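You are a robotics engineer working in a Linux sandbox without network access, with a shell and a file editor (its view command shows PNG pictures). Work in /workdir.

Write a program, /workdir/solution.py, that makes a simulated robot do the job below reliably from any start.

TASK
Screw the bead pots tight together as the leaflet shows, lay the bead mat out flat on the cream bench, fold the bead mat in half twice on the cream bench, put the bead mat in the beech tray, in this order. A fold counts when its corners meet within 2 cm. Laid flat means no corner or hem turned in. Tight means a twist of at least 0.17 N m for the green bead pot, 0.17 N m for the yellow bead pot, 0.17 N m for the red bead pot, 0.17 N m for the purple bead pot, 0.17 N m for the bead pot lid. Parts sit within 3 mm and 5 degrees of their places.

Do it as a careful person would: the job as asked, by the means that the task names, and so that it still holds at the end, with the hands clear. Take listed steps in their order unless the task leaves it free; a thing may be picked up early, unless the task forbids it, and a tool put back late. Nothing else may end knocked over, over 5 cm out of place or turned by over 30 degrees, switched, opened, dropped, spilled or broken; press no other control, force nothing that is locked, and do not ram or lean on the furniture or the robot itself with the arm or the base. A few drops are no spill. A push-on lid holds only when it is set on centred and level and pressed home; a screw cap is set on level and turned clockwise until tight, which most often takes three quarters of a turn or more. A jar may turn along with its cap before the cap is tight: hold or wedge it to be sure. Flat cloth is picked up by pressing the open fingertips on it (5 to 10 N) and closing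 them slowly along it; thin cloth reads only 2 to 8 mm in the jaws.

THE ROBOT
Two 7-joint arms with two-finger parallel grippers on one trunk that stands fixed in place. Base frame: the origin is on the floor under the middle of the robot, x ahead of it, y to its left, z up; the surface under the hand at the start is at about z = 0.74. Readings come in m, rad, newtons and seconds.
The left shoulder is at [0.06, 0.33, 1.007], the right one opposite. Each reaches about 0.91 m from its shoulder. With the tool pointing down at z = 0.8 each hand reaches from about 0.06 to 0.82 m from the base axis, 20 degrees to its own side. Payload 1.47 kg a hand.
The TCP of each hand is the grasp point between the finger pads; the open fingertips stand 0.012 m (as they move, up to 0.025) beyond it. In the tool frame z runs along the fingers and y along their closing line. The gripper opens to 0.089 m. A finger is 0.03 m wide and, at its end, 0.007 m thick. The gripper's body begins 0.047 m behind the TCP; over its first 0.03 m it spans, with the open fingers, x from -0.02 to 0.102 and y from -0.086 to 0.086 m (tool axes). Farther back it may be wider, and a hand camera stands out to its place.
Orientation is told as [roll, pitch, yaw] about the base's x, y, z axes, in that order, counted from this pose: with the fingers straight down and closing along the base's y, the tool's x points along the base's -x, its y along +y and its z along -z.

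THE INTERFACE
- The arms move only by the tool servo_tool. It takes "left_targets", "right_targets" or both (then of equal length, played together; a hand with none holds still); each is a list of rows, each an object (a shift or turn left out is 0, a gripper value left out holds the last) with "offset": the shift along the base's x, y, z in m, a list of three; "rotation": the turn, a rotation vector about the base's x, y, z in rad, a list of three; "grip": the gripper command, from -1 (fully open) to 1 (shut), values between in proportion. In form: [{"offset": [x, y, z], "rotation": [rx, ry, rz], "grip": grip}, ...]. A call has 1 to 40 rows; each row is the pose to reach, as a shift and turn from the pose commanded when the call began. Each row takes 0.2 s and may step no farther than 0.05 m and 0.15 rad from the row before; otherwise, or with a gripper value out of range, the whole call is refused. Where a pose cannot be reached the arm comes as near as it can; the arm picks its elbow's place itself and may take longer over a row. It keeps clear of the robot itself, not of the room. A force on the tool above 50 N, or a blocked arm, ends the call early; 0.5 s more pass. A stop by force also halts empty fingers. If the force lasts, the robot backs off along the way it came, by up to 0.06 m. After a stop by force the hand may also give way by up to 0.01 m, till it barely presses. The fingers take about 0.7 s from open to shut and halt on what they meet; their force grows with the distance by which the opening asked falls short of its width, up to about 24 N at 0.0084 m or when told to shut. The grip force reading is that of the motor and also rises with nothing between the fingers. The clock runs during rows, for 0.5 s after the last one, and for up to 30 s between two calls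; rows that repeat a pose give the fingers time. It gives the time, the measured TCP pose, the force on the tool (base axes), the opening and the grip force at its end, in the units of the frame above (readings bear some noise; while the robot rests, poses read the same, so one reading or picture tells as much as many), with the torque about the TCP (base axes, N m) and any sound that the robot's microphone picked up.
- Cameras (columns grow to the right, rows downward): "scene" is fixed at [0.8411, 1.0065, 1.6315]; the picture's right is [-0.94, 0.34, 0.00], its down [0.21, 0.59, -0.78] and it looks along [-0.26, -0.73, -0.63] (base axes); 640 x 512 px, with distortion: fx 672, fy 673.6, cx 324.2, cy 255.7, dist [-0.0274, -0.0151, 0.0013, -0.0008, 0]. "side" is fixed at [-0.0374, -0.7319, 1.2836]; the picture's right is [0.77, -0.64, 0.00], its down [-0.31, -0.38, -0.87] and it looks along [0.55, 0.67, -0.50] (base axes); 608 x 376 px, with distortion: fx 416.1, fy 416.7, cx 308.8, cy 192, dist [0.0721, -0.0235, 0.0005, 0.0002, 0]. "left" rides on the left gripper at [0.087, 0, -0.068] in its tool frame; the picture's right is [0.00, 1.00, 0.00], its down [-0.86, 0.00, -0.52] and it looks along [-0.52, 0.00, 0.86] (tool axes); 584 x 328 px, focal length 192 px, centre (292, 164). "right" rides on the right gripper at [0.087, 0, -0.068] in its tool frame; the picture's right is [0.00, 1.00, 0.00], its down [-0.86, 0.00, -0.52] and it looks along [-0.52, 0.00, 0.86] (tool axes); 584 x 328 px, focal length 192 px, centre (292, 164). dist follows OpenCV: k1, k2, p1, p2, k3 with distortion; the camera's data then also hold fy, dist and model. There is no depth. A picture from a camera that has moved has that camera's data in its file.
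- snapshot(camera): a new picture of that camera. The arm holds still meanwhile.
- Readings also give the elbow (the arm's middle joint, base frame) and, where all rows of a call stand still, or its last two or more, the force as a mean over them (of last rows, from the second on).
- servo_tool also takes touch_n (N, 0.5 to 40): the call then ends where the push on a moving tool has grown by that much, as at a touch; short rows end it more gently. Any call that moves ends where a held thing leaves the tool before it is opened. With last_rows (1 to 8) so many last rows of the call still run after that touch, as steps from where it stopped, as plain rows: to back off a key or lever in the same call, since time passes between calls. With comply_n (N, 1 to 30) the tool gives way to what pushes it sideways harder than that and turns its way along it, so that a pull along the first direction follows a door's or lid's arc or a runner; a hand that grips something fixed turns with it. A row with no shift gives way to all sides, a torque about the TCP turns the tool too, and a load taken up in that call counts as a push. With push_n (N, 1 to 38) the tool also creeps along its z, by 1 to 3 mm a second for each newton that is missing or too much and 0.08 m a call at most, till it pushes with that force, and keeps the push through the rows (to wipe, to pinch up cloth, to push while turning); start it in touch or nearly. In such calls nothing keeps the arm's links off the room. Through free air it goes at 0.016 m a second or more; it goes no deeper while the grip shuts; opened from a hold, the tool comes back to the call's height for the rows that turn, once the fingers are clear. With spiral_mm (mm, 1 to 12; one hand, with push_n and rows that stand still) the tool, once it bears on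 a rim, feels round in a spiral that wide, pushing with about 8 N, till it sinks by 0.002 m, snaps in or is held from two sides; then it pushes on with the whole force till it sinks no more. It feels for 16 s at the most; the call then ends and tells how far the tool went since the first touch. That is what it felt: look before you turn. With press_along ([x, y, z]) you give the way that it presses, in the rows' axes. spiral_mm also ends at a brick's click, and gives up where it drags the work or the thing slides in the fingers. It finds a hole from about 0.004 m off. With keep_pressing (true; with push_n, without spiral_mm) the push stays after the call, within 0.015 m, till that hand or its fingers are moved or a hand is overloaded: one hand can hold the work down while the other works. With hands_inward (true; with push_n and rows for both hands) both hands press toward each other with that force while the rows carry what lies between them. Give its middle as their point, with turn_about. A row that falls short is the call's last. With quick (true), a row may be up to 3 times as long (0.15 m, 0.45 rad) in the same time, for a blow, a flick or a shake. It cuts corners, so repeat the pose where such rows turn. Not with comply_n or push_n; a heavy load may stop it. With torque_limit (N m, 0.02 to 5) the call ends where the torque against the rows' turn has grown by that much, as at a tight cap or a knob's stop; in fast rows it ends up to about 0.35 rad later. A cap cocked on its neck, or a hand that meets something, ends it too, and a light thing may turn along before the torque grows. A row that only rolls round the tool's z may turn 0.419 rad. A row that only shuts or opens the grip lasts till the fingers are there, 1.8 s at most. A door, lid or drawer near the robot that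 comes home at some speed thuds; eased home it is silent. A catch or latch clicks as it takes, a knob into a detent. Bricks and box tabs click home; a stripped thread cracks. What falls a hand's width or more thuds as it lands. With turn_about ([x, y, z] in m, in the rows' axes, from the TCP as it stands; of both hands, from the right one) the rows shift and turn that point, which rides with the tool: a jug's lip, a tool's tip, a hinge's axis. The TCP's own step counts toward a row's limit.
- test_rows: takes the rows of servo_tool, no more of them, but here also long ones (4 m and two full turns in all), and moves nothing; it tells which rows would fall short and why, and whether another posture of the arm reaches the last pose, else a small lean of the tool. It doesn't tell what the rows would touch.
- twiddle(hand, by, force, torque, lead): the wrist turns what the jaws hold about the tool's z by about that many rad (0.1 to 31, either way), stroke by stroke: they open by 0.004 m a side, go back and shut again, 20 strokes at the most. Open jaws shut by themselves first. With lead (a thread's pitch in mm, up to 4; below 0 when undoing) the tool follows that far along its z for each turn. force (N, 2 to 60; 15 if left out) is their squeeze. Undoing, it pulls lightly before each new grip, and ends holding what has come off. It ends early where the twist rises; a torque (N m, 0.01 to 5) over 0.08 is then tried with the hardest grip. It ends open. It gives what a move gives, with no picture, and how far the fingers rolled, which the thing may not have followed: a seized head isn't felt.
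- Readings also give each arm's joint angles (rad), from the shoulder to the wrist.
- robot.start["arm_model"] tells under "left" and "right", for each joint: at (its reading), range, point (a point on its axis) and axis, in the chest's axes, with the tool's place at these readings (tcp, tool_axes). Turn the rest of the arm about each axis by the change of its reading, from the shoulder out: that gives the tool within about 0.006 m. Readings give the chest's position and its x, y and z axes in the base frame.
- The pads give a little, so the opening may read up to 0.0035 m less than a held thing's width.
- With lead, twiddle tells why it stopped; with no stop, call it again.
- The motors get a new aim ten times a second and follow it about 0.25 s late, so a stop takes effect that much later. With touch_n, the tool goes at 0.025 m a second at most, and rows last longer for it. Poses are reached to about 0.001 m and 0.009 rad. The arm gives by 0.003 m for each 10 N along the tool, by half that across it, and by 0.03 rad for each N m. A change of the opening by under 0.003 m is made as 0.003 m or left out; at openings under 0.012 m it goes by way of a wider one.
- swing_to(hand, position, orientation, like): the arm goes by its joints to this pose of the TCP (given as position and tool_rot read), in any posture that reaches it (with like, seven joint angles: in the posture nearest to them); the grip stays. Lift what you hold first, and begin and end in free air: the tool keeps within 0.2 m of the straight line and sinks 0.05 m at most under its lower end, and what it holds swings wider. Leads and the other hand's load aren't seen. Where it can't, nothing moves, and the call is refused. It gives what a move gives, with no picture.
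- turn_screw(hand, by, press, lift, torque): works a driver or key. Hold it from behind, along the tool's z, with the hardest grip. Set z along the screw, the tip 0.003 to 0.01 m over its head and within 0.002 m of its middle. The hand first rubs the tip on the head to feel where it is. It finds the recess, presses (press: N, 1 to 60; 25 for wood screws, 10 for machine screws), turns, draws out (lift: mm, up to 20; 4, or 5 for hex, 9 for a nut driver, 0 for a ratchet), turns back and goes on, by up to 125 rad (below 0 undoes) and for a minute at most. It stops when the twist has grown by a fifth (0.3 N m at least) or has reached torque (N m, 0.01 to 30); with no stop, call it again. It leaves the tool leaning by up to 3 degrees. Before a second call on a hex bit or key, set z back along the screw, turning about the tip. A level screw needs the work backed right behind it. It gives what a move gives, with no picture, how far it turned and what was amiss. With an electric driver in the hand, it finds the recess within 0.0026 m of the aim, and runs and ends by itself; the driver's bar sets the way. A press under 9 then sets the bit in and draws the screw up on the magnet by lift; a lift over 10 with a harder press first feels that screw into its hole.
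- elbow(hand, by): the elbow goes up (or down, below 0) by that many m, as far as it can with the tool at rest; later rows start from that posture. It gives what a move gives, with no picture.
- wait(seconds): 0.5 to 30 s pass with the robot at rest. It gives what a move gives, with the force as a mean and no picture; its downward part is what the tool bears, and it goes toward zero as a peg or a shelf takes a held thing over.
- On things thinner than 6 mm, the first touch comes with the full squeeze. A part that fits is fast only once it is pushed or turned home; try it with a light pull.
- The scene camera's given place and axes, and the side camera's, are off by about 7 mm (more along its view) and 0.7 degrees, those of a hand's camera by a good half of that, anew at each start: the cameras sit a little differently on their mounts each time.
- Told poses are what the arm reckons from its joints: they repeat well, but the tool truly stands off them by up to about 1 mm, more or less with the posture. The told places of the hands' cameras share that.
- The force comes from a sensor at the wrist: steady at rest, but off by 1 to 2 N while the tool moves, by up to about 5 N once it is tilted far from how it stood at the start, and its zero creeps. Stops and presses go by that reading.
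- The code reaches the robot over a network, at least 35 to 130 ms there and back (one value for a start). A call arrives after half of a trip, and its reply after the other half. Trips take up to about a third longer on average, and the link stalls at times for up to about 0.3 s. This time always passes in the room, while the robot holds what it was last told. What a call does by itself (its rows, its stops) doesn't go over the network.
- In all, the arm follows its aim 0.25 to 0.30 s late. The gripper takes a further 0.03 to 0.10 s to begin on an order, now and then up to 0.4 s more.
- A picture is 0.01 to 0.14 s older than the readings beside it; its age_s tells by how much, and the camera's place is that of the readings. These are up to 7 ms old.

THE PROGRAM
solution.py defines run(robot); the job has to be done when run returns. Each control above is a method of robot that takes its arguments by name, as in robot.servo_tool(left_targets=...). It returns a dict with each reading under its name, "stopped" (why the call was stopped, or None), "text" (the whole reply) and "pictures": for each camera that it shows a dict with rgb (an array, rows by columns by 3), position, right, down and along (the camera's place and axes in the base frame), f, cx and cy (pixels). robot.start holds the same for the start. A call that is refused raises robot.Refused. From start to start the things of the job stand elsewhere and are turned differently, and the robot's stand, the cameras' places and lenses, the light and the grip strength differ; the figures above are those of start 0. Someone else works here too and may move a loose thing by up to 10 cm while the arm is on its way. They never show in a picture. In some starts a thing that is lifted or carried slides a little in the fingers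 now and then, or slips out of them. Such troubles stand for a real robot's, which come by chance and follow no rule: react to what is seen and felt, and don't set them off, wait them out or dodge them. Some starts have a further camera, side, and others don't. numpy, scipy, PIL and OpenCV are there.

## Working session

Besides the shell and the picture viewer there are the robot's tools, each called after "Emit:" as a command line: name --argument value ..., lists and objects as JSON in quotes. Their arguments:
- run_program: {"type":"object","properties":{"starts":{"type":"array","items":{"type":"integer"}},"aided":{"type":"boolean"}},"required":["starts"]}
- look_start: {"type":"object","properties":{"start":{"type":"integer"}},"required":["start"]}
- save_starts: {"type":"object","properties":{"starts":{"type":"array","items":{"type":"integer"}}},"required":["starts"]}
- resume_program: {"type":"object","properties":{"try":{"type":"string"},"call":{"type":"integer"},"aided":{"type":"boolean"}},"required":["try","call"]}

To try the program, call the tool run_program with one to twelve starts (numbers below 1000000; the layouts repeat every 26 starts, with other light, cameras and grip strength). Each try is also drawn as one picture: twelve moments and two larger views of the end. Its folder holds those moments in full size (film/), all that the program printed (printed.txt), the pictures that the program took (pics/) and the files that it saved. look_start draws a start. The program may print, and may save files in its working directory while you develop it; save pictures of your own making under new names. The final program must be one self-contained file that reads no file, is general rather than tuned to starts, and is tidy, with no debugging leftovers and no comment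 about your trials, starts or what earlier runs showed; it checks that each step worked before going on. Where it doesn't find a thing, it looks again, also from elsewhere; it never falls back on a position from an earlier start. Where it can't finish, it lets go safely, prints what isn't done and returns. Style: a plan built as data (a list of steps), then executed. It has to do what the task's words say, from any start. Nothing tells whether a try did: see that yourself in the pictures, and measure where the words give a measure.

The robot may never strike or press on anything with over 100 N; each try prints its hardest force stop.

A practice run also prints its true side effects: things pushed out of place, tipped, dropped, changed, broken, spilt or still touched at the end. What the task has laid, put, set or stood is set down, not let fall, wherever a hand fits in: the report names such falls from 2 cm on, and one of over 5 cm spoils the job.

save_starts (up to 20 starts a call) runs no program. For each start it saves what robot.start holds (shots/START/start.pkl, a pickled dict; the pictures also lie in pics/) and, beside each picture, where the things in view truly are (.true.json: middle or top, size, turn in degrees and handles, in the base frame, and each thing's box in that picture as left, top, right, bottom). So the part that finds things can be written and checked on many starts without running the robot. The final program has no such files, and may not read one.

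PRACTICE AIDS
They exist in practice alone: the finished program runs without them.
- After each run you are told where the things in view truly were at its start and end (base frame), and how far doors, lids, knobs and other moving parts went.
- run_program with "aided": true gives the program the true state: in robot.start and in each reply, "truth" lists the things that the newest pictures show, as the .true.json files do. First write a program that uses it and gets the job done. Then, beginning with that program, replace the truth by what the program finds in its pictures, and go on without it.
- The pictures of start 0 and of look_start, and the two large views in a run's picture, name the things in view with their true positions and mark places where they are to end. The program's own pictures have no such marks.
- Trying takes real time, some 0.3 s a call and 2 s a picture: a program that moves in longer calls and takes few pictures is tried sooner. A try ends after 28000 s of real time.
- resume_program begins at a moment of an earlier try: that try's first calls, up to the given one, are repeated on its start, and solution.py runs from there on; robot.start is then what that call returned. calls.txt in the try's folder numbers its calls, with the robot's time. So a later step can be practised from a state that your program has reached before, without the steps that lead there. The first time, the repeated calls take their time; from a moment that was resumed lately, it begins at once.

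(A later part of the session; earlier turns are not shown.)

Emit:
run_program --starts '[15,18,22,1,3,4,7,12]' --aided true

```text
start 15: the program ran to its end; ended at 192 s after 140 calls; force stops 0; side effects: none; picture: runs/026_start15/film.png
truly, at the start (base frame, m): blue bead pot middle [0.542, -0.026, 0.756], turned -179.0 degrees; green bead pot middle [0.636, -0.107, 0.756], turned -73.0 degrees; yellow bead pot middle [0.798, 0.121, 0.756], turned -145.0 degrees; red bead pot middle [0.654, -0.207, 0.756], turned 9.0 degrees; purple bead pot middle [0.486, -0.163, 0.756], turned 8.0 degrees; bead pot lid middle [0.634, 0.022, 0.747], turned 30.0 degrees; bead mat middle [0.401, 0.074, 0.757], its own corners [[0.448, 0.207, 0.742], [0.446, 0.084, 0.751], [0.407, 0.013, 0.773], [0.441, 0.109, 0.794]], 26% lying open; cream bench top [0.637, -0.19, 0.74], turned -90.0 degrees; beech tray top [0.596, -0.551, 0.745], turned -111.0 degrees
truly, at the end (base frame, m): blue bead pot middle [0.515, -0.024, 0.756], turned 114.0 degrees; green bead pot middle [0.515, -0.024, 0.782], turned -67.0 degrees; yellow bead pot middle [0.536, 0.114, 0.756], turned -143.0 degrees; red bead pot middle [0.654, -0.207, 0.756], turned 9.0 degrees; purple bead pot middle [0.486, -0.163, 0.756], turned 8.0 degrees; bead pot lid middle [0.634, 0.022, 0.747], turned 30.0 degrees; bead mat middle [0.401, 0.074, 0.757], its own corners [[0.448, 0.207, 0.742], [0.446, 0.084, 0.751], [0.407, 0.013, 0.773], [0.441, 0.109, 0.794]], 26% lying open; cream bench top [0.637, -0.19, 0.74], turned -90.0 degrees; beech tray top [0.596, -0.551, 0.745], turned -111.0 degrees; beech tray middle [0.596, -0.551, 0.752], turned -111.0 degrees; bead pot leaflet middle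 [0.825, -0.169, 0.873], turned -89.0 degrees
Stopped: the yellow bead pot could not be taken. Not done: screw on the yellow bead pot; screw on the red bead pot; screw on the purple bead pot; screw on the bead pot lid; tighten the tower and stand it aside.

start 18: the program ran to its end; ended at 337 s after 264 calls; force stops 1, the hardest at 50 N; side effects: none; picture: runs/026_start18/film.png
truly, at the start (base frame, m): blue bead pot middle [0.523, 0.714, 0.756], turned -55.0 degrees; green bead pot middle [0.495, 0.56, 0.756], turned -172.0 degrees; yellow bead pot middle [0.574, 0.608, 0.756], turned 93.0 degrees; red bead pot middle [0.413, 0.455, 0.756], turned 64.0 degrees; purple bead pot middle [0.568, 0.361, 0.756], turned 25.0 degrees; bead pot lid middle [0.609, 0.702, 0.747], turned 17.0 degrees; bead mat middle [0.363, 0.722, 0.757], its own corners [[0.408, 0.85, 0.773], [0.404, 0.735, 0.741], [0.35, 0.687, 0.772], [0.43, 0.74, 0.741]], 28% lying open; cream bench top [0.537, 0.41, 0.74], turned -90.0 degrees; beech tray top [0.479, 0.02, 0.745], turned -109.0 degrees; beech tray middle [0.479, 0.02, 0.752], turned -109.0 degrees; bead pot leaflet middle [0.731, 0.41, 0.873], turned -90.0 degrees
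truly, at the end (base frame, m): blue bead pot middle [0.297, -0.077, 0.756], turned 116.0 degrees; green bead pot middle [0.297, -0.077, 0.782], turned 5.0 degrees; yellow bead pot middle [0.297, -0.077, 0.808], turned -91.0 degrees; red bead pot middle [0.297, -0.077, 0.834], turned -113.0 degrees; purple bead pot middle [0.297, -0.077, 0.86], turned -118.0 degrees; bead pot lid middle [0.297, -0.077, 0.877], turned -57.0 degrees; bead mat middle [0.363, 0.722, 0.757], its own corners [[0.408, 0.85, 0.773], [0.404, 0.735, 0.741], [0.35, 0.687, 0.772], [0.43, 0.74, 0.741]], 28% lying open; cream bench top [0.537, 0.41, 0.74], turned -90.0 degrees; beech tray top [0.479, 0.02, 0.745], turned -109.0 degrees; beech tray middle [0.479, 0.02, 0.752], turned -109.0 degrees
The job is done.

start 22: the program ran to its end; ended at 157 s after 116 calls; force stops 0; side effects: none; picture: runs/026_start22/film.png
truly, at the start (base frame, m): blue bead pot middle [0.556, -0.064, 0.756], turned 85.0 degrees; green bead pot middle [0.535, -0.203, 0.756], turned 103.0 degrees; yellow bead pot middle [0.604, 0.233, 0.756], turned -150.0 degrees; red bead pot middle [0.469, -0.09, 0.756], turned 167.0 degrees; purple bead pot middle [0.525, 0.021, 0.756], turned -99.0 degrees; bead pot lid middle [0.536, 0.145, 0.747], turned -20.0 degrees; bead mat middle [0.373, 0.22, 0.755], its own corners [[0.402, 0.361, 0.742], [0.403, 0.237, 0.742], [0.378, 0.174, 0.778], [0.469, 0.24, 0.741]], 31% lying open; cream bench top [0.537, -0.09, 0.74], turned -90.0 degrees; beech tray top [0.418, -0.386, 0.745], turned -90.0 degrees; bead pot leaflet middle [0.73, -0.076, 0.873], turned -90.0 degrees; beech tray middle [0.418, -0.386, 0.752], turned -90.0 degrees
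truly, at the end (base frame, m): blue bead pot middle [0.388, 0.032, 0.756], turned 67.0 degrees; green bead pot middle [0.388, 0.032, 0.782], turned 170.0 degrees; yellow bead pot middle [0.341, -0.099, 0.756], turned -153.0 degrees; red bead pot middle [0.469, -0.09, 0.756], turned 167.0 degrees; purple bead pot middle [0.525, 0.021, 0.756], turned -99.0 degrees; bead pot lid middle [0.536, 0.145, 0.747], turned -20.0 degrees; bead mat middle [0.373, 0.22, 0.755], its own corners [[0.402, 0.361, 0.742], [0.403, 0.237, 0.742], [0.378, 0.174, 0.778], [0.469, 0.24, 0.741]], 31% lying open; cream bench top [0.537, -0.09, 0.74], turned -90.0 degrees; beech tray top [0.418, -0.386, 0.745], turned -90.0 degrees; beech tray middle [0.418, -0.386, 0.752], turned -90.0 degrees; bead pot leaflet middle [0.73, -0.076, 0.873], turned -90.0 degrees
Stopped: the yellow bead pot could not be taken. Not done: screw on the yellow bead pot; screw on the red bead pot; screw on the purple bead pot; screw on the bead pot lid; tighten the tower and stand it aside.

start 1: the program ran to its end; ended at 322 s after 244 calls; force stops 0; side effects: none; picture: runs/026_start1/film.png
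truly, at the start (base frame, m): blue bead pot middle [0.68, 0.045, 0.756], turned 33.0 degrees; green bead pot middle [0.55, -0.114, 0.756], turned 75.0 degrees; yellow bead pot middle [0.698, -0.042, 0.756], turned 26.0 degrees; red bead pot middle [0.708, -0.189, 0.756], turned -26.0 degrees; purple bead pot middle [0.742, -0.351, 0.756], turned -1.0 degrees; bead pot lid middle [0.685, 0.227, 0.747], turned 114.0 degrees; bead mat middle [0.5, 0.12, 0.758], its own corners [[0.559, 0.247, 0.741], [0.541, 0.131, 0.741], [0.497, 0.084, 0.777], [0.529, 0.149, 0.784]], 28% lying open; cream bench top [0.687, -0.14, 0.74], turned -90.0 degrees; beech tray top [0.556, -0.384, 0.745], turned -85.0 degrees; beech tray middle [0.556, -0.384, 0.752], turned -85.0 degrees
truly, at the end (base frame, m): blue bead pot middle [0.473, -0.222, 0.756], turned -124.0 degrees; green bead pot middle [0.473, -0.222, 0.782], turned -60.0 degrees; yellow bead pot middle [0.473, -0.222, 0.808], turned -74.0 degrees; red bead pot middle [0.473, -0.222, 0.834], turned -76.0 degrees; purple bead pot middle [0.473, -0.222, 0.861], turned -16.0 degrees; bead pot lid middle [0.686, 0.226, 0.747], turned 114.0 degrees; bead mat middle [0.5, 0.12, 0.758], its own corners [[0.559, 0.247, 0.741], [0.541, 0.131, 0.741], [0.497, 0.084, 0.777], [0.529, 0.149, 0.784]], 28% lying open; cream bench top [0.687, -0.14, 0.74], turned -90.0 degrees; beech tray top [0.556, -0.384, 0.745], turned -85.0 degrees; beech tray middle [0.556, -0.384, 0.752], turned -85.0 degrees; bead pot leaflet middle [0.881, -0.14, 0.873], turned -90.0 degrees
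Stopped: the bead pot lid would not go on. Not done: screw on the bead pot lid; tighten the tower and stand it aside.

start 3: the program ran to its end; ended at 303 s after 255 calls; force stops 0; side effects: none; picture: runs/026_start3/film.png
truly, at the start (base frame, m): blue bead pot middle [0.586, -0.075, 0.756], turned -98.0 degrees; green bead pot middle [0.694, -0.182, 0.756], turned -168.0 degrees; yellow bead pot middle [0.716, -0.08, 0.756], turned 20.0 degrees; red bead pot middle [0.596, -0.255, 0.756], turned -42.0 degrees; purple bead pot middle [0.69, -0.378, 0.756], turned -164.0 degrees; bead pot lid middle [0.71, 0.155, 0.747], turned -143.0 degrees; bead mat middle [0.479, 0.052, 0.755], its own corners [[0.543, 0.172, 0.741], [0.522, 0.071, 0.741], [0.475, 0.009, 0.767], [0.555, 0.026, 0.741]], 28% lying open; cream bench top [0.687, -0.19, 0.74], turned -90.0 degrees; beech tray top [0.642, -0.579, 0.745], turned -73.0 degrees
truly, at the end (base frame, m): blue bead pot middle [0.453, 0.352, 0.756], turned -179.0 degrees; green bead pot middle [0.453, 0.352, 0.782], turned 118.0 degrees; yellow bead pot middle [0.453, 0.352, 0.808], turned -74.0 degrees; red bead pot middle [0.453, 0.352, 0.834], turned -133.0 degrees; purple bead pot middle [0.453, 0.352, 0.86], turned 145.0 degrees; bead pot lid middle [0.453, 0.352, 0.877], turned 113.0 degrees; bead mat middle [0.479, 0.052, 0.755], its own corners [[0.543, 0.172, 0.741], [0.522, 0.071, 0.741], [0.475, 0.009, 0.767], [0.555, 0.026, 0.741]], 28% lying open; cream bench top [0.687, -0.19, 0.74], turned -90.0 degrees; beech tray top [0.642, -0.579, 0.745], turned -73.0 degrees; beech tray middle [0.642, -0.579, 0.752], turned -73.0 degrees
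The job is done.

start 4: the program ran to its end; ended at 59 s after 33 calls; force stops 0; side effects: none; picture: runs/026_start4/film.png
truly, at the start (base frame, m): blue bead pot middle [0.572, 0.007, 0.756], turned 175.0 degrees; green bead pot middle [0.719, -0.16, 0.756], turned -52.0 degrees; yellow bead pot middle [0.727, -0.063, 0.756], turned -70.0 degrees; red bead pot middle [0.604, 0.11, 0.756], turned 15.0 degrees; purple bead pot middle [0.552, -0.066, 0.756], turned 10.0 degrees; bead pot lid middle [0.767, 0.317, 0.747], turned 141.0 degrees; bead mat middle [0.5, 0.252, 0.756], its own corners [[0.497, 0.38, 0.765], [0.536, 0.26, 0.755], [0.409, 0.133, 0.781], [0.587, 0.322, 0.741]], 34% lying open; cream bench top [0.687, -0.04, 0.74], turned -90.0 degrees; beech tray top [0.586, -0.394, 0.745], turned -72.0 degrees; beech tray middle [0.586, -0.394, 0.752], turned -72.0 degrees
truly, at the end (base frame, m): blue bead pot middle [0.572, 0.007, 0.756], turned 175.0 degrees; green bead pot middle [0.719, -0.16, 0.756], turned -52.0 degrees; yellow bead pot middle [0.727, -0.063, 0.756], turned -70.0 degrees; red bead pot middle [0.604, 0.11, 0.756], turned 15.0 degrees; purple bead pot middle [0.552, -0.066, 0.756], turned 10.0 degrees; bead pot lid middle [0.767, 0.317, 0.747], turned 141.0 degrees; bead mat middle [0.5, 0.252, 0.756], its own corners [[0.497, 0.38, 0.765], [0.536, 0.26, 0.755], [0.409, 0.133, 0.781], [0.587, 0.322, 0.741]], 34% lying open; cream bench top [0.687, -0.04, 0.74], turned -90.0 degrees; beech tray top [0.586, -0.394, 0.745], turned -72.0 degrees; beech tray middle [0.586, -0.394, 0.752], turned -72.0 degrees; bead pot leaflet middle [0.881, -0.04, 0.873], turned -90.0 degrees
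Stopped: the green bead pot is nowhere to be seen. Not done: find the things on the bench; stand the blue bead pot in the open; screw on the green bead pot; screw on the yellow bead pot; screw on the red bead pot; screw on the purple bead pot; screw on the bead pot lid; tighten the tower and stand it aside.

start 7: the program ran to its end; ended at 355 s after 280 calls; force stops 0; side effects: none; picture: runs/026_start7/film.png
truly, at the start (base frame, m): blue bead pot middle [0.53, -0.156, 0.756], turned -96.0 degrees; green bead pot middle [0.562, -0.325, 0.756], turned -161.0 degrees; yellow bead pot middle [0.413, -0.141, 0.756], turned -90.0 degrees; red bead pot middle [0.503, 0.036, 0.756], turned 82.0 degrees; purple bead pot middle [0.409, -0.246, 0.756], turned -166.0 degrees; bead pot lid middle [0.516, 0.122, 0.747], turned 47.0 degrees; bead mat middle [0.337, 0.106, 0.757], its own corners [[0.37, 0.243, 0.743], [0.377, 0.114, 0.741], [0.332, 0.056, 0.763], [0.417, 0.148, 0.741]], 30% lying open; cream bench top [0.537, -0.19, 0.74], turned -90.0 degrees; beech tray top [0.437, -0.53, 0.745], turned -95.0 degrees; bead pot leaflet middle [0.728, -0.174, 0.873], turned -89.0 degrees
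truly, at the end (base frame, m): blue bead pot middle [0.733, 0.357, 0.756], turned 170.0 degrees; green bead pot middle [0.733, 0.357, 0.782], turned 117.0 degrees; yellow bead pot middle [0.733, 0.357, 0.808], turned -160.0 degrees; red bead pot middle [0.733, 0.357, 0.834], turned -16.0 degrees; purple bead pot middle [0.733, 0.357, 0.86], turned 118.0 degrees; bead pot lid middle [0.733, 0.357, 0.877], turned 7.0 degrees; bead mat middle [0.337, 0.106, 0.757], its own corners [[0.37, 0.243, 0.743], [0.377, 0.114, 0.741], [0.332, 0.056, 0.763], [0.417, 0.148, 0.741]], 30% lying open; cream bench top [0.537, -0.19, 0.74], turned -90.0 degrees; beech tray top [0.437, -0.53, 0.745], turned -95.0 degrees; beech tray middle [0.437, -0.53, 0.752], turned -95.0 degrees
The job is done.

start 12: the program ran to its end; ended at 361 s after 278 calls; force stops 0; side effects: none; picture: runs/026_start12/film.png
truly, at the start (base frame, m): blue bead pot middle [0.65, 0.034, 0.756], turned 87.0 degrees; green bead pot middle [0.614, -0.092, 0.756], turned -127.0 degrees; yellow bead pot middle [0.699, 0.273, 0.756], turned -32.0 degrees; red bead pot middle [0.618, 0.114, 0.756], turned -32.0 degrees; purple bead pot middle [0.725, 0.039, 0.756], turned -106.0 degrees; bead pot lid middle [0.855, 0.272, 0.747], turned -128.0 degrees; bead mat middle [0.482, 0.24, 0.757], its own corners [[0.438, 0.358, 0.755], [0.514, 0.264, 0.749], [0.418, 0.111, 0.78], [0.562, 0.306, 0.741]], 31% lying open; cream bench top [0.687, -0.04, 0.74], turned -90.0 degrees; beech tray top [0.659, -0.433, 0.745], turned -76.0 degrees
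truly, at the end (base frame, m): blue bead pot middle [0.537, 0.002, 0.756], turned -8.0 degrees; green bead pot middle [0.537, 0.002, 0.782], turned 161.0 degrees; yellow bead pot middle [0.537, 0.002, 0.808], turned -111.0 degrees; red bead pot middle [0.537, 0.002, 0.834], turned -87.0 degrees; purple bead pot middle [0.537, 0.002, 0.861], turned -93.0 degrees; bead pot lid middle [0.537, 0.002, 0.878], turned -125.0 degrees; bead mat middle [0.482, 0.24, 0.757], its own corners [[0.438, 0.358, 0.755], [0.514, 0.264, 0.749], [0.418, 0.111, 0.78], [0.562, 0.306, 0.741]], 31% lying open; cream bench top [0.687, -0.04, 0.74], turned -90.0 degrees; beech tray top [0.659, -0.433, 0.745], turned -76.0 degrees; bead pot leaflet middle [0.88, -0.042, 0.873], turned -90.0 degrees; beech tray middle [0.659, -0.433, 0.752], turned -76.0 degrees
Stopped: the blue bead pot could not be taken. Not done: tighten the tower and stand it aside.
```

```bash
cd /workdir/dev; wc -l src/*.py; cat src/00_head.py src/10_motion.py
```

```text
   68 src/00_head.py
  204 src/10_motion.py
  141 src/20_view.py
  218 src/30_find.py
  111 src/40_scene.py
  199 src/50_worker.py
  349 src/60_pots.py
   27 src/90_plan.py
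 1317 total
"""Screw the bead pots into a tower, lay the bead mat flat, fold it twice, put it in the tray."""
import math
from dataclasses import dataclass, replace

import cv2
import numpy as np
from scipy import ndimage, optimize
from scipy.spatial.transform import Rotation

BENCH_Z = 0.74
SIDES = ("left", "right")
SHOULDER = {"left": np.array([0.06, 0.33, 1.007]), "right": np.array([0.06, -0.33, 1.007])}
OUTWARD = {"left": 1.0, "right": -1.0}
FULL_OPENING = 0.0888

BENCH_SIZE = np.array([0.60, 1.22])
LEAFLET_WIDTH, LEAFLET_DEPTH, LEAFLET_HEIGHT = 0.42, 0.195, 0.265
TRAY_SIZE, TRAY_HEIGHT, TRAY_FLOOR, TRAY_HUE = np.array([0.26, 0.23]), 0.025, 0.005, 58
MAT_LONG, MAT_SHORT, MAT_HUE = 0.35, 0.25, -105
POT_RADIUS, BEAD_RADIUS, BEAD_HEIGHT, POT_PITCH = 0.025, 0.021, 0.025, 0.026


@dataclass(frozen=True)
class Part:
    """A pot or the lid; hue and strength are those of its colour against the cream bench."""
    name: str
    hue: float
    strength: float
    height: float = 0.031


BLUE = Part("blue bead pot", -110, 0.60)
LID = Part("bead pot lid", -103, 0.14, 0.013)
TOWER = (BLUE, Part("green bead pot", 178, 0.38), Part("yellow bead pot", 80, 0.55),
         Part("red bead pot", 20, 0.52), Part("purple bead pot", -64, 0.48), LID)


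class Trouble(Exception):
    """A step could not be finished."""


def unit(v):
    v = np.asarray(v, float)
    return v / max(np.linalg.norm(v), 1e-9)


def dist(a, b):
    return float(np.linalg.norm(np.asarray(a, float) - np.asarray(b, float)))


def heading(v):
    return math.atan2(v[1], v[0])


def toward(angle):
    return np.array([math.cos(angle), math.sin(angle)])


def wrap(angle):
    return (angle + math.pi) % math.tau - math.pi


def above(xy, height):
    """The point (or points) at a height over the bench."""
    xy = np.asarray(xy, float)[..., :2]
    return np.concatenate([xy, np.broadcast_to(BENCH_Z + np.asarray(height), xy.shape[:-1])[..., None]], -1)


# ---------------------------------------------------------------- moving the arms

TOOL_DOWN = np.diag([-1.0, 1.0, -1.0])
REACH_MARGIN = 0.012
USUAL_POSTURE = {"left": [1.3, -0.45, -0.9, 2.2, -0.4, 1.2, -2.55], "right": [1.2, -0.25, -0.7, 2.2, -0.2, 1.2, -2.55]}


@dataclass(frozen=True)
class Pose:
    """A place of the TCP. Yaw is not wrapped; a positive pitch raises the hand's camera."""
    at: np.ndarray
    yaw: float
    pitch: float = 0.0
    width: float = None
    roll: float = 0.0

    @property
    def angles(self):
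        return np.array([self.roll, self.pitch, self.yaw])

    @property
    def axes(self):
        return Rotation.from_euler("xyz", self.angles).as_matrix() @ TOOL_DOWN

    @property
    def height(self):
        return float(self.at[2] - BENCH_Z)

    def raised(self, by, **changes):
        return replace(self, at=self.at + (0.0, 0.0, by), **changes)

    def over(self, xy, height=None, **changes):
        return replace(self, at=above(xy, self.height if height is None else height), **changes)

    def steps_to(self, goal, step, turn):
        return max(1, math.ceil(dist(self.at, goal.at) / step), math.ceil(dist(self.angles, goal.angles) / turn))

    def blend(self, goal, count):
        """Evenly spaced poses on the way to the goal, which is the last of them."""
        shares = np.arange(1, count + 1)[:, None] / count
        return [Pose(at, yaw, pitch, goal.width, roll) for at, (roll, pitch, yaw) in
                zip(self.at + shares * (goal.at - self.at), self.angles + shares * (goal.angles - self.angles))]


def tip_length(width):
    """How far the fingertips stand beyond the TCP at an opening."""
    return math.sqrt(0.055 ** 2 - (0.0355 - (FULL_OPENING - width) / 2) ** 2) - 0.030


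def grip_value(width):
    return float(np.clip(1 - 2 * width / FULL_OPENING, -1, 1))


def spare_reach(side, at, along=(0.0, 0.0, -1.0)):
    """How much the arm could still stretch with the TCP at a point (or points) and the fingers along a line."""
    along = np.asarray(along)
    out = at - 0.247 * along - SHOULDER[side]
    across = out - (out * along).sum(-1, keepdims=True) * along
    across /= np.maximum(np.linalg.norm(across, axis=-1, keepdims=True), 1e-6)
    return 0.645 - np.linalg.norm(out - 0.076 * across, axis=-1)


def reaches(side, *poses):
    return all(spare_reach(side, pose.at, pose.axes[:, 2]) > REACH_MARGIN for pose in poses)


def bearing(side, xy):
    return heading(np.asarray(xy)[:2] - SHOULDER[side][:2])


def yaw_range(side, xy):
    """The yaws that the wrist takes with ease over a place, lowest first."""
    ahead = bearing(side, xy)
    ends = ahead + OUTWARD[side] * np.array([0.0, 5.5])
    return float(ends.min()), float(ends.max())


def yaws_like(side, xy, yaw, period=math.tau):
    low, high = yaw_range(side, xy)
    first = low + (yaw - low) % period
    return [float(y) for y in np.arange(first, high + 1e-9, period)]


class Arms:
    """The robot's controls in terms of absolute poses."""

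    def __init__(self, robot):
        self.robot = robot
        self.now = robot.start

    def call(self, control, **arguments):
        """Runs a control; returns why it ended early, if it did."""
        self.now = getattr(self.robot, control)(**arguments)
        return self.now["stopped"] or ("out of reach" if "out of reach" in self.now["text"] else None)

    def read(self, side, name):
        return np.array(self.now[f"{side}_{name}"], float)

    def at(self, side):
        return self.read(side, "position")

    def opening(self, side):
        return float(self.read(side, "opening"))

    def axes(self, side):
        return Rotation.from_euler("xyz", self.read(side, "tool_rot")).as_matrix() @ TOOL_DOWN

    def pose(self, side):
        roll, pitch, yaw = self.read(side, "tool_rot")
        rough = OUTWARD[side] * (self.read(side, "joint angles")[6] + math.pi)
        return Pose(self.at(side), rough + wrap(yaw - rough), pitch, None, roll)

    def sampled(self, paths, step):
        """The paths of one or both hands, cut into rows of equal count."""
        last = {side: self.pose(side) for side in paths}
        rows = {side: [] for side in paths}
        for leg in zip(*paths.values()):
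            goals = dict(zip(paths, leg))
            count = max(last[side].steps_to(goal, step, 0.135) for side, goal in goals.items())
            for side, goal in goals.items():
                rows[side] += last[side].blend(goal, count)
            last = goals
        return rows

    def follow(self, paths, step=0.04, settle=0, **options):
        """Moves through lists of poses, {side: [pose, ...]}; returns why it stopped early, if so."""
        rows = {side: poses + poses[-1:] * settle for side, poses in self.sampled(paths, step).items()}
        origin = {side: (self.at(side), self.axes(side)) for side in rows}
        while any(rows.values()):
            count = min(self.rows_in_call(poses, origin[side][1]) for side, poses in rows.items())
            targets = {f"{side}_targets": [self.row(pose, *origin[side]) for pose in poses[:count]]
                       for side, poses in rows.items()}
            stopped = self.call("servo_tool", **targets, **options)
            if stopped:
                return stopped
            origin = {side: (poses[count - 1].at, poses[count - 1].axes) for side, poses in rows.items()}
            rows = {side: poses[count:] for side, poses in rows.items()}
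        return None

    @staticmethod
    def rows_in_call(poses, axes):
        turns = [Rotation.from_matrix(pose.axes @ axes.T).magnitude() for pose in poses[:40]]
        return next((i for i, turn in enumerate(turns) if turn > 2.95), len(turns))

    @staticmethod
    def row(pose, at, axes):
        row = {"offset": (pose.at - at).tolist(),
               "rotation": Rotation.from_matrix(pose.axes @ axes.T).as_rotvec().tolist()}
        if pose.width is not None:
            row["grip"] = grip_value(pose.width)
        return row

    def go(self, side, *poses, **options):
        return self.follow({side: list(poses)}, **options)

    def go_exactly(self, side, pose, step=0.02):
        stopped = self.go(side, pose, step=step, settle=1)
        if not stopped and dist(self.at(side), pose.at) > 0.0005:
            stopped = self.go(side, pose, settle=1)
        return stopped

    def rows(self, side, rows, **options):
        return self.call("servo_tool", **{f"{side}_targets": rows}, **options)

    def grip(self, side, width):
        self.rows(side, [{"grip": grip_value(width)}])
        return self.opening(side)

    def roll(self, angles, step=0.4, settle=0, **options):
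        """Turns upright tools on the spot, {side: angle}, anticlockwise from above if positive."""
        count = max(1, math.ceil(max(map(abs, angles.values())) / step))
        shares = np.minimum(np.arange(1, count + settle + 1) / count, 1)
        return self.call("servo_tool", **{f"{side}_targets": [{"rotation": [0, 0, angle * share]} for share in shares]
                                          for side, angle in angles.items()}, **options)

    def weigh(self, side):
        """The downward pull on a hand at rest."""
        self.rows(side, [{}] * 4)
        return -float(self.read(side, "ft_force")[2])

    def awkward(self, side):
        """Whether the arm stands mirrored or with its elbow locked straight."""
        joints = self.read(side, "joint angles")
        return joints[3] < 0.25 or abs(wrap(joints[0] - USUAL_POSTURE[side][0])) > 1.9

    def raise_elbow(self, side):
        """Lifts the elbow if it has sagged to one side of the line from the shoulder to the hand."""
        ahead = toward(bearing(side, self.at(side) - 0.247 * self.axes(side)[:, 2]))
        elbow = self.read(side, "elbow") - SHOULDER[side]
        if abs(ahead[0] * elbow[1] - ahead[1] * elbow[0]) > 0.14:
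            note("   elbow", side, self.read(side, "elbow"), self.read(side, "joint angles"))  # dev
            self.call("elbow", hand=side, by=max(0.28 - elbow[2], 0.02))
            note("   elbow", side, self.read(side, "elbow"), self.read(side, "joint angles"))  # dev

    def resettle(self, side, at):
        self.call("swing_to", hand=side, position=list(at), orientation=[0.0, 0.0, 0.0], like=USUAL_POSTURE[side])

    def ease(self, side):
        """Takes a push back, so that the arm no longer springs."""
        for _ in range(3):
            if self.read(side, "ft_force")[2] > 2.5:
                self.rows(side, [{}] * 3, push_n=1)
```

```bash
cd /workdir/dev; cat src/20_view.py src/30_find.py
```

```text
# ---------------------------------------------------------------- pictures

class Grid:
    """Square cells on the bench plane; rows run along x, columns along y."""

    def __init__(self, low, high, cell):
        self.low, self.cell = np.asarray(low, float), cell
        self.xs, self.ys = (np.arange(a, b, cell) for a, b in zip(low, high))
        self.points = np.stack(np.meshgrid(self.xs, self.ys, indexing="ij"), -1)

    @classmethod
    def around(cls, xy, reach, cell):
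        return cls(np.asarray(xy)[:2] - reach, np.asarray(xy)[:2] + reach, cell)

    def place(self, index):
        return self.low + np.asarray(index) * self.cell

    def best(self, values):
        index = np.unravel_index(np.argmax(values), values.shape)
        return self.place(index), float(values[index])

    def value(self, values, xy):
        index = np.moveaxis((np.asarray(xy) - self.low) / self.cell, -1, 0)
        return ndimage.map_coordinates(values.astype(np.float32), index, order=1)

    def ring_mean(self, values, inner, outer):
        span = np.arange(-round(outer / self.cell), round(outer / self.cell) + 1) * self.cell
        radius = np.hypot(*np.meshgrid(span, span))
        kernel = ((radius >= inner) & (radius <= outer)).astype(np.float32)
        return cv2.filter2D(values.astype(np.float32), -1, kernel / kernel.sum())


class Camera:
    """A hand's camera: its lens, and what is learnt of how it sits on its mount and shows the bench."""

    def __init__(self, picture):
        self.focal = np.array([picture["f"], picture.get("fy", picture["f"])], float)
        self.centre = np.array([picture["cx"], picture["cy"]], float)
        self.lens = picture.get("dist")
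        self.mount = np.zeros(6)
        self.bench_chroma = None

    def pixels(self, local, mount):
        """Where points, given in the camera's told axes, show in its picture."""
        seen = (local - mount[:3]) @ Rotation.from_rotvec(mount[3:]).as_matrix()
        flat = seen[..., :2] / np.maximum(seen[..., 2:], 1e-3)
        if self.lens is not None:
            k1, k2, p1, p2, k3 = self.lens
            flat = np.clip(flat, -2.0, 2.0)
            square = (flat ** 2).sum(-1, keepdims=True)
            flat = (flat * (1 + square * (k1 + square * (k2 + square * k3)))
                    + 2 * flat * (flat @ (p2, p1))[..., None] + square * (p2, p1))
        return self.centre + self.focal * flat


class View:
    """A picture, with its colours told against those of the bench."""

    def __init__(self, picture, camera):
        self.camera = camera
        self.origin = np.array(picture["position"], float)
        self.frame = np.array([picture[axis] for axis in ("right", "down", "along")], float)
        self.rgb = np.asarray(picture["rgb"], np.float32)
        red, green, blue = np.moveaxis(np.log(self.rgb + 8), -1, 0)
        self.light = (red + green + blue) / 3
        self.chroma = (red - green) / math.sqrt(2) + 1j * (red + green - 2 * blue) / math.sqrt(6)
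        self.take_out_bench()
        self.clear = self.not_fingers()

    def take_out_bench(self):
        if self.camera.bench_chroma is None:
            patch = above(Grid.around(self.origin[:2] + (0.17, 0.0), (0.13, 0.35), 0.005).points, 0.0)
            bright = self.sample(self.light, patch, np.nan)
            bright = bright > np.nanpercentile(bright, 45)
            self.camera.bench_chroma = complex(*(np.median(self.sample(part, patch)[bright])
                                                 for part in (self.chroma.real, self.chroma.imag)))
        self.chroma -= self.camera.bench_chroma
        bench = (np.abs(self.chroma) < 0.06) & (self.light > np.percentile(self.light, 30))
        self.light -= np.median(self.light[bench]) if bench.sum() > 500 else np.percentile(self.light, 90)

    def not_fingers(self):
        chroma = self.smooth_chroma(1.5)
        dark = (self.light < -1.15) & ((chroma * toward_hue(MAT_HUE)).real < 0.33) & (np.abs(chroma) < 0.45)
        labels = ndimage.label(cv2.morphologyEx(dark.astype(np.uint8), cv2.MORPH_OPEN, np.ones((5, 5), np.uint8)))[0]
        fingers = np.isin(labels, labels[-45:]) & (labels > 0)
        return 1.0 - cv2.dilate(fingers.astype(np.uint8), np.ones((5, 5), np.uint8)).astype(np.float32)

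    def smooth_chroma(self, blur):
        real, imaginary = (cv2.GaussianBlur(part, (0, 0), blur) for part in (self.chroma.real, self.chroma.imag))
        return real + 1j * imaginary

    def hide(self, corners):
        """Leaves out what a solid with these corners covers."""
        points = np.concatenate([np.linspace(a, b, 12) for a in corners for b in corners])
        points = points[(points - self.origin) @ self.frame[2] > 0.02]
        if len(points) > 2:
            cv2.fillConvexPoly(self.clear, cv2.convexHull(self.pixels(points).round().astype(np.int32)), 0.0)

    def pixels(self, points):
        return self.camera.pixels((points - self.origin) @ self.frame.T, self.camera.mount)

    @staticmethod
    def at_pixels(image, pixels, outside=0.0):
        table = pixels.reshape(-1, pixels.shape[-2], 2).astype(np.float32)
        values = cv2.remap(np.ascontiguousarray(image, np.float32), np.clip(table, -9, 9999), None,
                           cv2.INTER_LINEAR, borderValue=outside)
        return values.reshape(pixels.shape[:-1])

    def sample(self, image, points, outside=0.0):
        return self.at_pixels(image, self.pixels(points), outside)

    def tint(self, hue, strength):
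        """Each pixel's share, 0 to 1, of a colour."""
        turned = self.chroma * toward_hue(hue)
        return np.clip((turned.real - 1.5 * np.maximum(np.abs(turned.imag) - 0.03, 0)) / strength, 0, 1)

    def dots(self):
        """Light specks such as beads show; edges and creases do not count."""
        green = cv2.GaussianBlur(self.rgb[..., 1], (0, 0), 0.6)
        slant = np.eye(7, dtype=np.uint8)
        lines = np.ones((1, 7), np.uint8), np.ones((7, 1), np.uint8), slant, slant[::-1].copy()
        smooth = np.max([cv2.morphologyEx(green, cv2.MORPH_OPEN, line) for line in lines], axis=0)
        return (green - smooth) / np.percentile(green, 85)

    def whiteness(self):
        """How much bluer and how much lighter than the bench the pale pixels are, and which they are."""
        pale = (np.abs(self.chroma) < 0.33) * self.clear
        bluer = (self.chroma * toward_hue(LID.hue)).real
        return bluer / LID.strength, (self.light + 0.8 * bluer) / 0.4, pale

    def bare_bench(self):
        chroma = self.smooth_chroma(1.0)
        lines = np.abs(cv2.GaussianBlur(self.light, (0, 0), 0.8) - cv2.GaussianBlur(self.light, (0, 0), 2.0))
        return ((np.abs(chroma) < 0.14) & ((chroma * toward_hue(LID.hue)).real < 0.075)
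                & (cv2.GaussianBlur(lines, (0, 0), 1.5) < 0.03)).astype(np.float32)


def toward_hue(hue):
    return np.complex64(np.exp(-1j * math.radians(hue)))


# ---------------------------------------------------------------- finding things

@dataclass(frozen=True)
class Box:
    """A rectangle on the bench plane; the first of its sizes runs along its yaw."""
    centre: np.ndarray
    size: np.ndarray
    yaw: float = 0.0

    def local(self, xy):
        return (np.asarray(xy)[..., :2] - self.centre) @ np.array([toward(self.yaw), toward(self.yaw + math.pi / 2)]).T

    def outside(self, xy):
        """The distance from the rim, below zero within."""
        over = np.abs(self.local(xy)) - self.size / 2
        return np.linalg.norm(np.maximum(over, 0), axis=-1) + np.minimum(over.max(-1), 0)

    def place(self, local):
        return self.centre + np.asarray(local) @ np.array([toward(self.yaw), toward(self.yaw + math.pi / 2)])

    @property
    def corners(self):
        return self.place(np.array([(1, 1), (-1, 1), (-1, -1), (1, -1)]) * self.size / 2)

    @property
    def low(self):
        return self.centre - self.size / 2

    @property
    def high(self):
        return self.centre + self.size / 2


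def fused(views, grid, image, height=0.0):
    """The mean over the views of image(view) on the grid, and how many views see each cell."""
    points = above(grid.points, height)
    seen = [view.sample(view.clear, points) for view in views]
    total = sum(view.sample(image(view), points) * weight for view, weight in zip(views, seen))
    return total / np.maximum(sum(seen), 1e-3), sum(seen)


def fit_box(grid, evidence, size, yaws, depth=np.inf):
    """The rectangle with most evidence just inside its rim and least just outside, judged up to a depth."""
    offsets = Grid.around((0, 0), math.ceil((np.linalg.norm(size) / 2 + 0.05) / grid.cell) * grid.cell
                          + grid.cell / 4, grid.cell).points + grid.cell / 4
    best = None, -np.inf
    for yaw in yaws:
        box = Box(np.zeros(2), size, yaw)
        rim, judged = box.outside(offsets), box.local(offsets)[..., 0] + size[0] / 2 < depth
        kernel = (np.clip(-rim / grid.cell, -1, 1) * (np.abs(rim) < 0.04) * judged).astype(np.float32)
        centre, score = grid.best(cv2.filter2D(evidence.astype(np.float32), -1, kernel / np.abs(kernel).sum(),
                                               borderType=cv2.BORDER_CONSTANT))
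        if score > best[1]:
            best = Box(centre, size, float(yaw)), score
    return best


def find_bench(views):
    grid = Grid((0.05, -1.25), (1.15, 1.35), 0.005)
    share, seen = fused(views, grid, View.bare_bench)
    bench, score = fit_box(grid, (2 * share - 1) * np.minimum(seen, 1), BENCH_SIZE, [0.0])
    return bench if score > 0.25 else None


def find_leaflet(views, bench):
    grid = Grid(bench.low + (0.25, 0.0), bench.high + (0.05, 0.0), 0.004)
    bare, seen = fused(views, grid, View.bare_bench)
    evidence = (1 - 2 * bare) * np.minimum(seen, 1) * (bench.outside(grid.points) < -0.02)
    leaflet, score = fit_box(grid, evidence, np.array([LEAFLET_DEPTH, LEAFLET_WIDTH]),
                             np.radians(np.arange(-16, 17, 1.5)), depth=0.06)
    return leaflet if score > 0.25 else None


def leaflet_corners(leaflet):
    """The corners of the wedge that the leaning leaflet takes up."""
    grown = replace(leaflet, size=leaflet.size + 0.012).corners
    return np.concatenate([above(grown, 0.0), above(grown[[0, 3]] - 0.03 * toward(leaflet.yaw), LEAFLET_HEIGHT)])


def can_corners(xy, height):
    rim = xy + POT_RADIUS * np.array([toward(angle) for angle in np.arange(8) * math.tau / 8])
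    return np.concatenate([above(rim, 0.0), above(rim, height)])


def find_tray(views, bench):
    grid = Grid(bench.low, bench.high, 0.004)
    share, seen = fused(views, grid, lambda view: view.tint(TRAY_HUE, 0.3), TRAY_HEIGHT * 0.7)
    evidence = (2 * share - 1) * np.minimum(seen, 1) * (bench.outside(grid.points) < -0.01)
    tray, score = fit_box(grid, evidence, TRAY_SIZE, np.radians(np.arange(-90, 90, 2)))
    return tray if score > 0.4 else None


def mat_share(view):
    return view.tint(MAT_HUE, 0.5)


def part_response(view, part, grid, foot):
    """How much each cell looks like the middle of a part, and whether the view shows the cell."""
    points = above(grid.points, foot + 0.013)
    seen = view.sample(view.clear, points)

    def contrast(image, weight, inner, outer):
        values = view.sample(image, points) * weight
        middle, ring = (grid.ring_mean(values, *span) / np.maximum(grid.ring_mean(weight, *span), 0.05)
                        for span in ((0, 0.018), (inner, outer)))
        return middle, ring

    if part is LID:
        bluer, lighter, pale = view.whiteness()
        pale = view.sample(pale, points)
        gains = [np.subtract(*contrast(image, pale, 0.032, 0.042)) for image in (bluer, lighter)]
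        response = np.clip(np.minimum(*gains), 0, 1) * grid.ring_mean(pale, 0, 0.02) ** 2
    else:
        middle, ring = contrast(view.tint(part.hue, part.strength), seen, 0.042, 0.052)
        response = middle - ring
        if part is BLUE:
            beads = grid.ring_mean(view.sample(view.dots(), above(grid.points, foot + BEAD_HEIGHT)), 0, 0.015)
            beads = np.clip((beads - 0.008) / 0.02, 0, 1)
            response = (middle - (1 - 0.7 * beads) * ring) * (0.55 + 0.45 * beads)
    nearness = (0.35 / np.linalg.norm(points - view.origin, axis=-1)) ** 2
    return response, np.clip(5 * grid.ring_mean(seen, 0, 0.025) - 4, 0, 1) * nearness


def spot(views, part, grid, foot=0.0, allowed=True):
    """The rough place of a part by all views together, and how sure it is."""
    responses, weights = np.moveaxis([part_response(view, part, grid, foot) for view in views], 1, 0)
    return grid.best((responses * weights).sum(0) / np.maximum(weights.sum(0), 0.4) * allowed)


class Outline:
    """The clearest edges of a part in a view, as points about the part's axis."""

    def __init__(self, view, part, guess, foot):
        self.view, self.part, self.guess = view, part, np.asarray(guess, float)
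        facing = heading(view.origin[:2] - guess)
        if part is LID:
            arcs = [(np.linspace(0, math.tau, 56, endpoint=False), POT_RADIUS - 0.0003, part.height, 1.0),
                    (facing + np.linspace(-1.1, 1.1, 20), POT_RADIUS, 0.0, 0.8)]
            self.images = [cv2.GaussianBlur(image, (0, 0), 0.7) for image in (view.light, view.whiteness()[0])]
        else:
            arcs = [(facing + np.linspace(-1.5, 1.5, 32), POT_RADIUS, 0.0, 1.0),
                    (facing + math.pi + np.linspace(-1.3, 1.3, 20), BEAD_RADIUS, BEAD_HEIGHT, 0.3)]
            self.images = [view.tint(part.hue, part.strength * 1.3)]
        rows = np.array([(*(radius * toward(a)), foot + z, *toward(a), 0.0, weight)
                         for angles, radius, z, weight in arcs for a in angles])
        self.points, self.weights = rows[:, :3], rows[:, 6]
        rim = above(guess, 0.0) + self.points
        normals = view.pixels(rim + 0.001 * rows[:, 3:6]) - view.pixels(rim)
        self.normals = normals / np.linalg.norm(normals, axis=-1, keepdims=True)

    def steps(self, pixels):
        """How much like the part's edge each pixel looks, and whether it is in sight."""
        inner, outer = pixels - 1.3 * self.normals, pixels + 1.3 * self.normals
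        steps = [View.at_pixels(image, inner) - View.at_pixels(image, outer) for image in self.images]
        seen = View.at_pixels(self.view.clear, outer)
        if self.part is LID:
            return 0.6 * np.tanh(np.abs(steps[0]) / 0.12) + 0.2 * np.tanh(steps[1] / 0.5) - 0.1, seen
        return np.clip(steps[0], -0.3, 0.8), seen

    def fit(self, reach=0.012):
        """The place of the axis, and the outline's contrast there."""
        xy, contrast = self.guess, 0.0
        for span, cell in ((reach, 0.001), (0.00125, 0.00025)):
            grid = Grid.around(xy, span + cell / 4, cell)
            steps, seen = self.steps(self.view.pixels(above(grid.points, 0.0)[:, :, None] + self.points))
            seen = seen * self.weights
            xy, contrast = grid.best((steps * seen).sum(-1) / np.maximum(seen.sum(-1), 0.7 * self.weights.sum()))
        return xy, contrast

    def stretches(self, xy):
        """Where the edge runs, stretch by stretch: points about the axis, their pixels and the edge's normals."""
        pixels = self.view.pixels(above(xy, 0.0) + self.points)
        shifts = np.linspace(-1, 1, 41) * (1.0 + 0.05 * np.ptp(pixels[:, 0]))
        steps, seen = self.steps(pixels + shifts[:, None, None] * self.normals)
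        steps = ndimage.gaussian_filter(steps * (seen > 0.99).all(0), (1.5, 1.5), mode="nearest")
        best = steps.argmax(0)
        good = (self.weights == 1) & (steps.max(0) > 0.17) & (best > 0) & (best < len(shifts) - 1)
        good &= np.arange(len(good)) % 4 == 1
        return self.points[good], (pixels + shifts[best, None] * self.normals)[good], self.normals[good]


@dataclass(frozen=True)
class Sighting:
    """The outline, in one view, of a landmark: a part for as long as it stays in one place."""
    view: View
    landmark: int
    xy: np.ndarray
    points: np.ndarray
    pixels: np.ndarray
    normals: np.ndarray


def calibrate(cameras, sightings):
    """Fits the cameras' mounts and the landmarks to all sightings; returns the landmarks' places."""
    landmarks = {sighting.landmark: sighting.xy for sighting in sightings}
    spread = np.tile([0.004, 0.004, 0.008, 0.007, 0.007, 0.007], len(cameras))
    tables = {}
    for s in sightings:
        tables.setdefault(s.view.camera, []).extend(
            (list(landmarks).index(s.landmark), point - s.view.origin, s.view.frame, pixel, normal)
            for point, pixel, normal in zip(s.points, s.pixels, s.normals))
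    tables = {camera: [np.array(column) for column in zip(*rows)] for camera, rows in tables.items() if rows}

    def errors(values):
        mounts = dict(zip(cameras, (values[:spread.size] * spread).reshape(-1, 6)))
        places = above(values[spread.size:].reshape(-1, 2), 0.0)
        misses = [((camera.pixels(np.einsum("nij,nj->ni", frames, places[index] + points), mounts[camera]) - pixels)
                   * normals).sum(-1) / 0.6 for camera, (index, points, frames, pixels, normals) in tables.items()]
        return np.concatenate([*misses, values[:spread.size], (values - first)[spread.size:] / 0.01])

    first = np.concatenate([np.concatenate([camera.mount for camera in cameras]) / spread, *landmarks.values()])
    scale = np.concatenate([np.ones(spread.size), np.full(2 * len(landmarks), 0.002)])
    values = optimize.least_squares(errors, first, x_scale=scale, loss="soft_l1", max_nfev=25).x
    for camera, mount in zip(cameras, (values[:spread.size] * spread).reshape(-1, 6)):
        camera.mount = mount
    return dict(zip(landmarks, values[spread.size:].reshape(-1, 2)))
```

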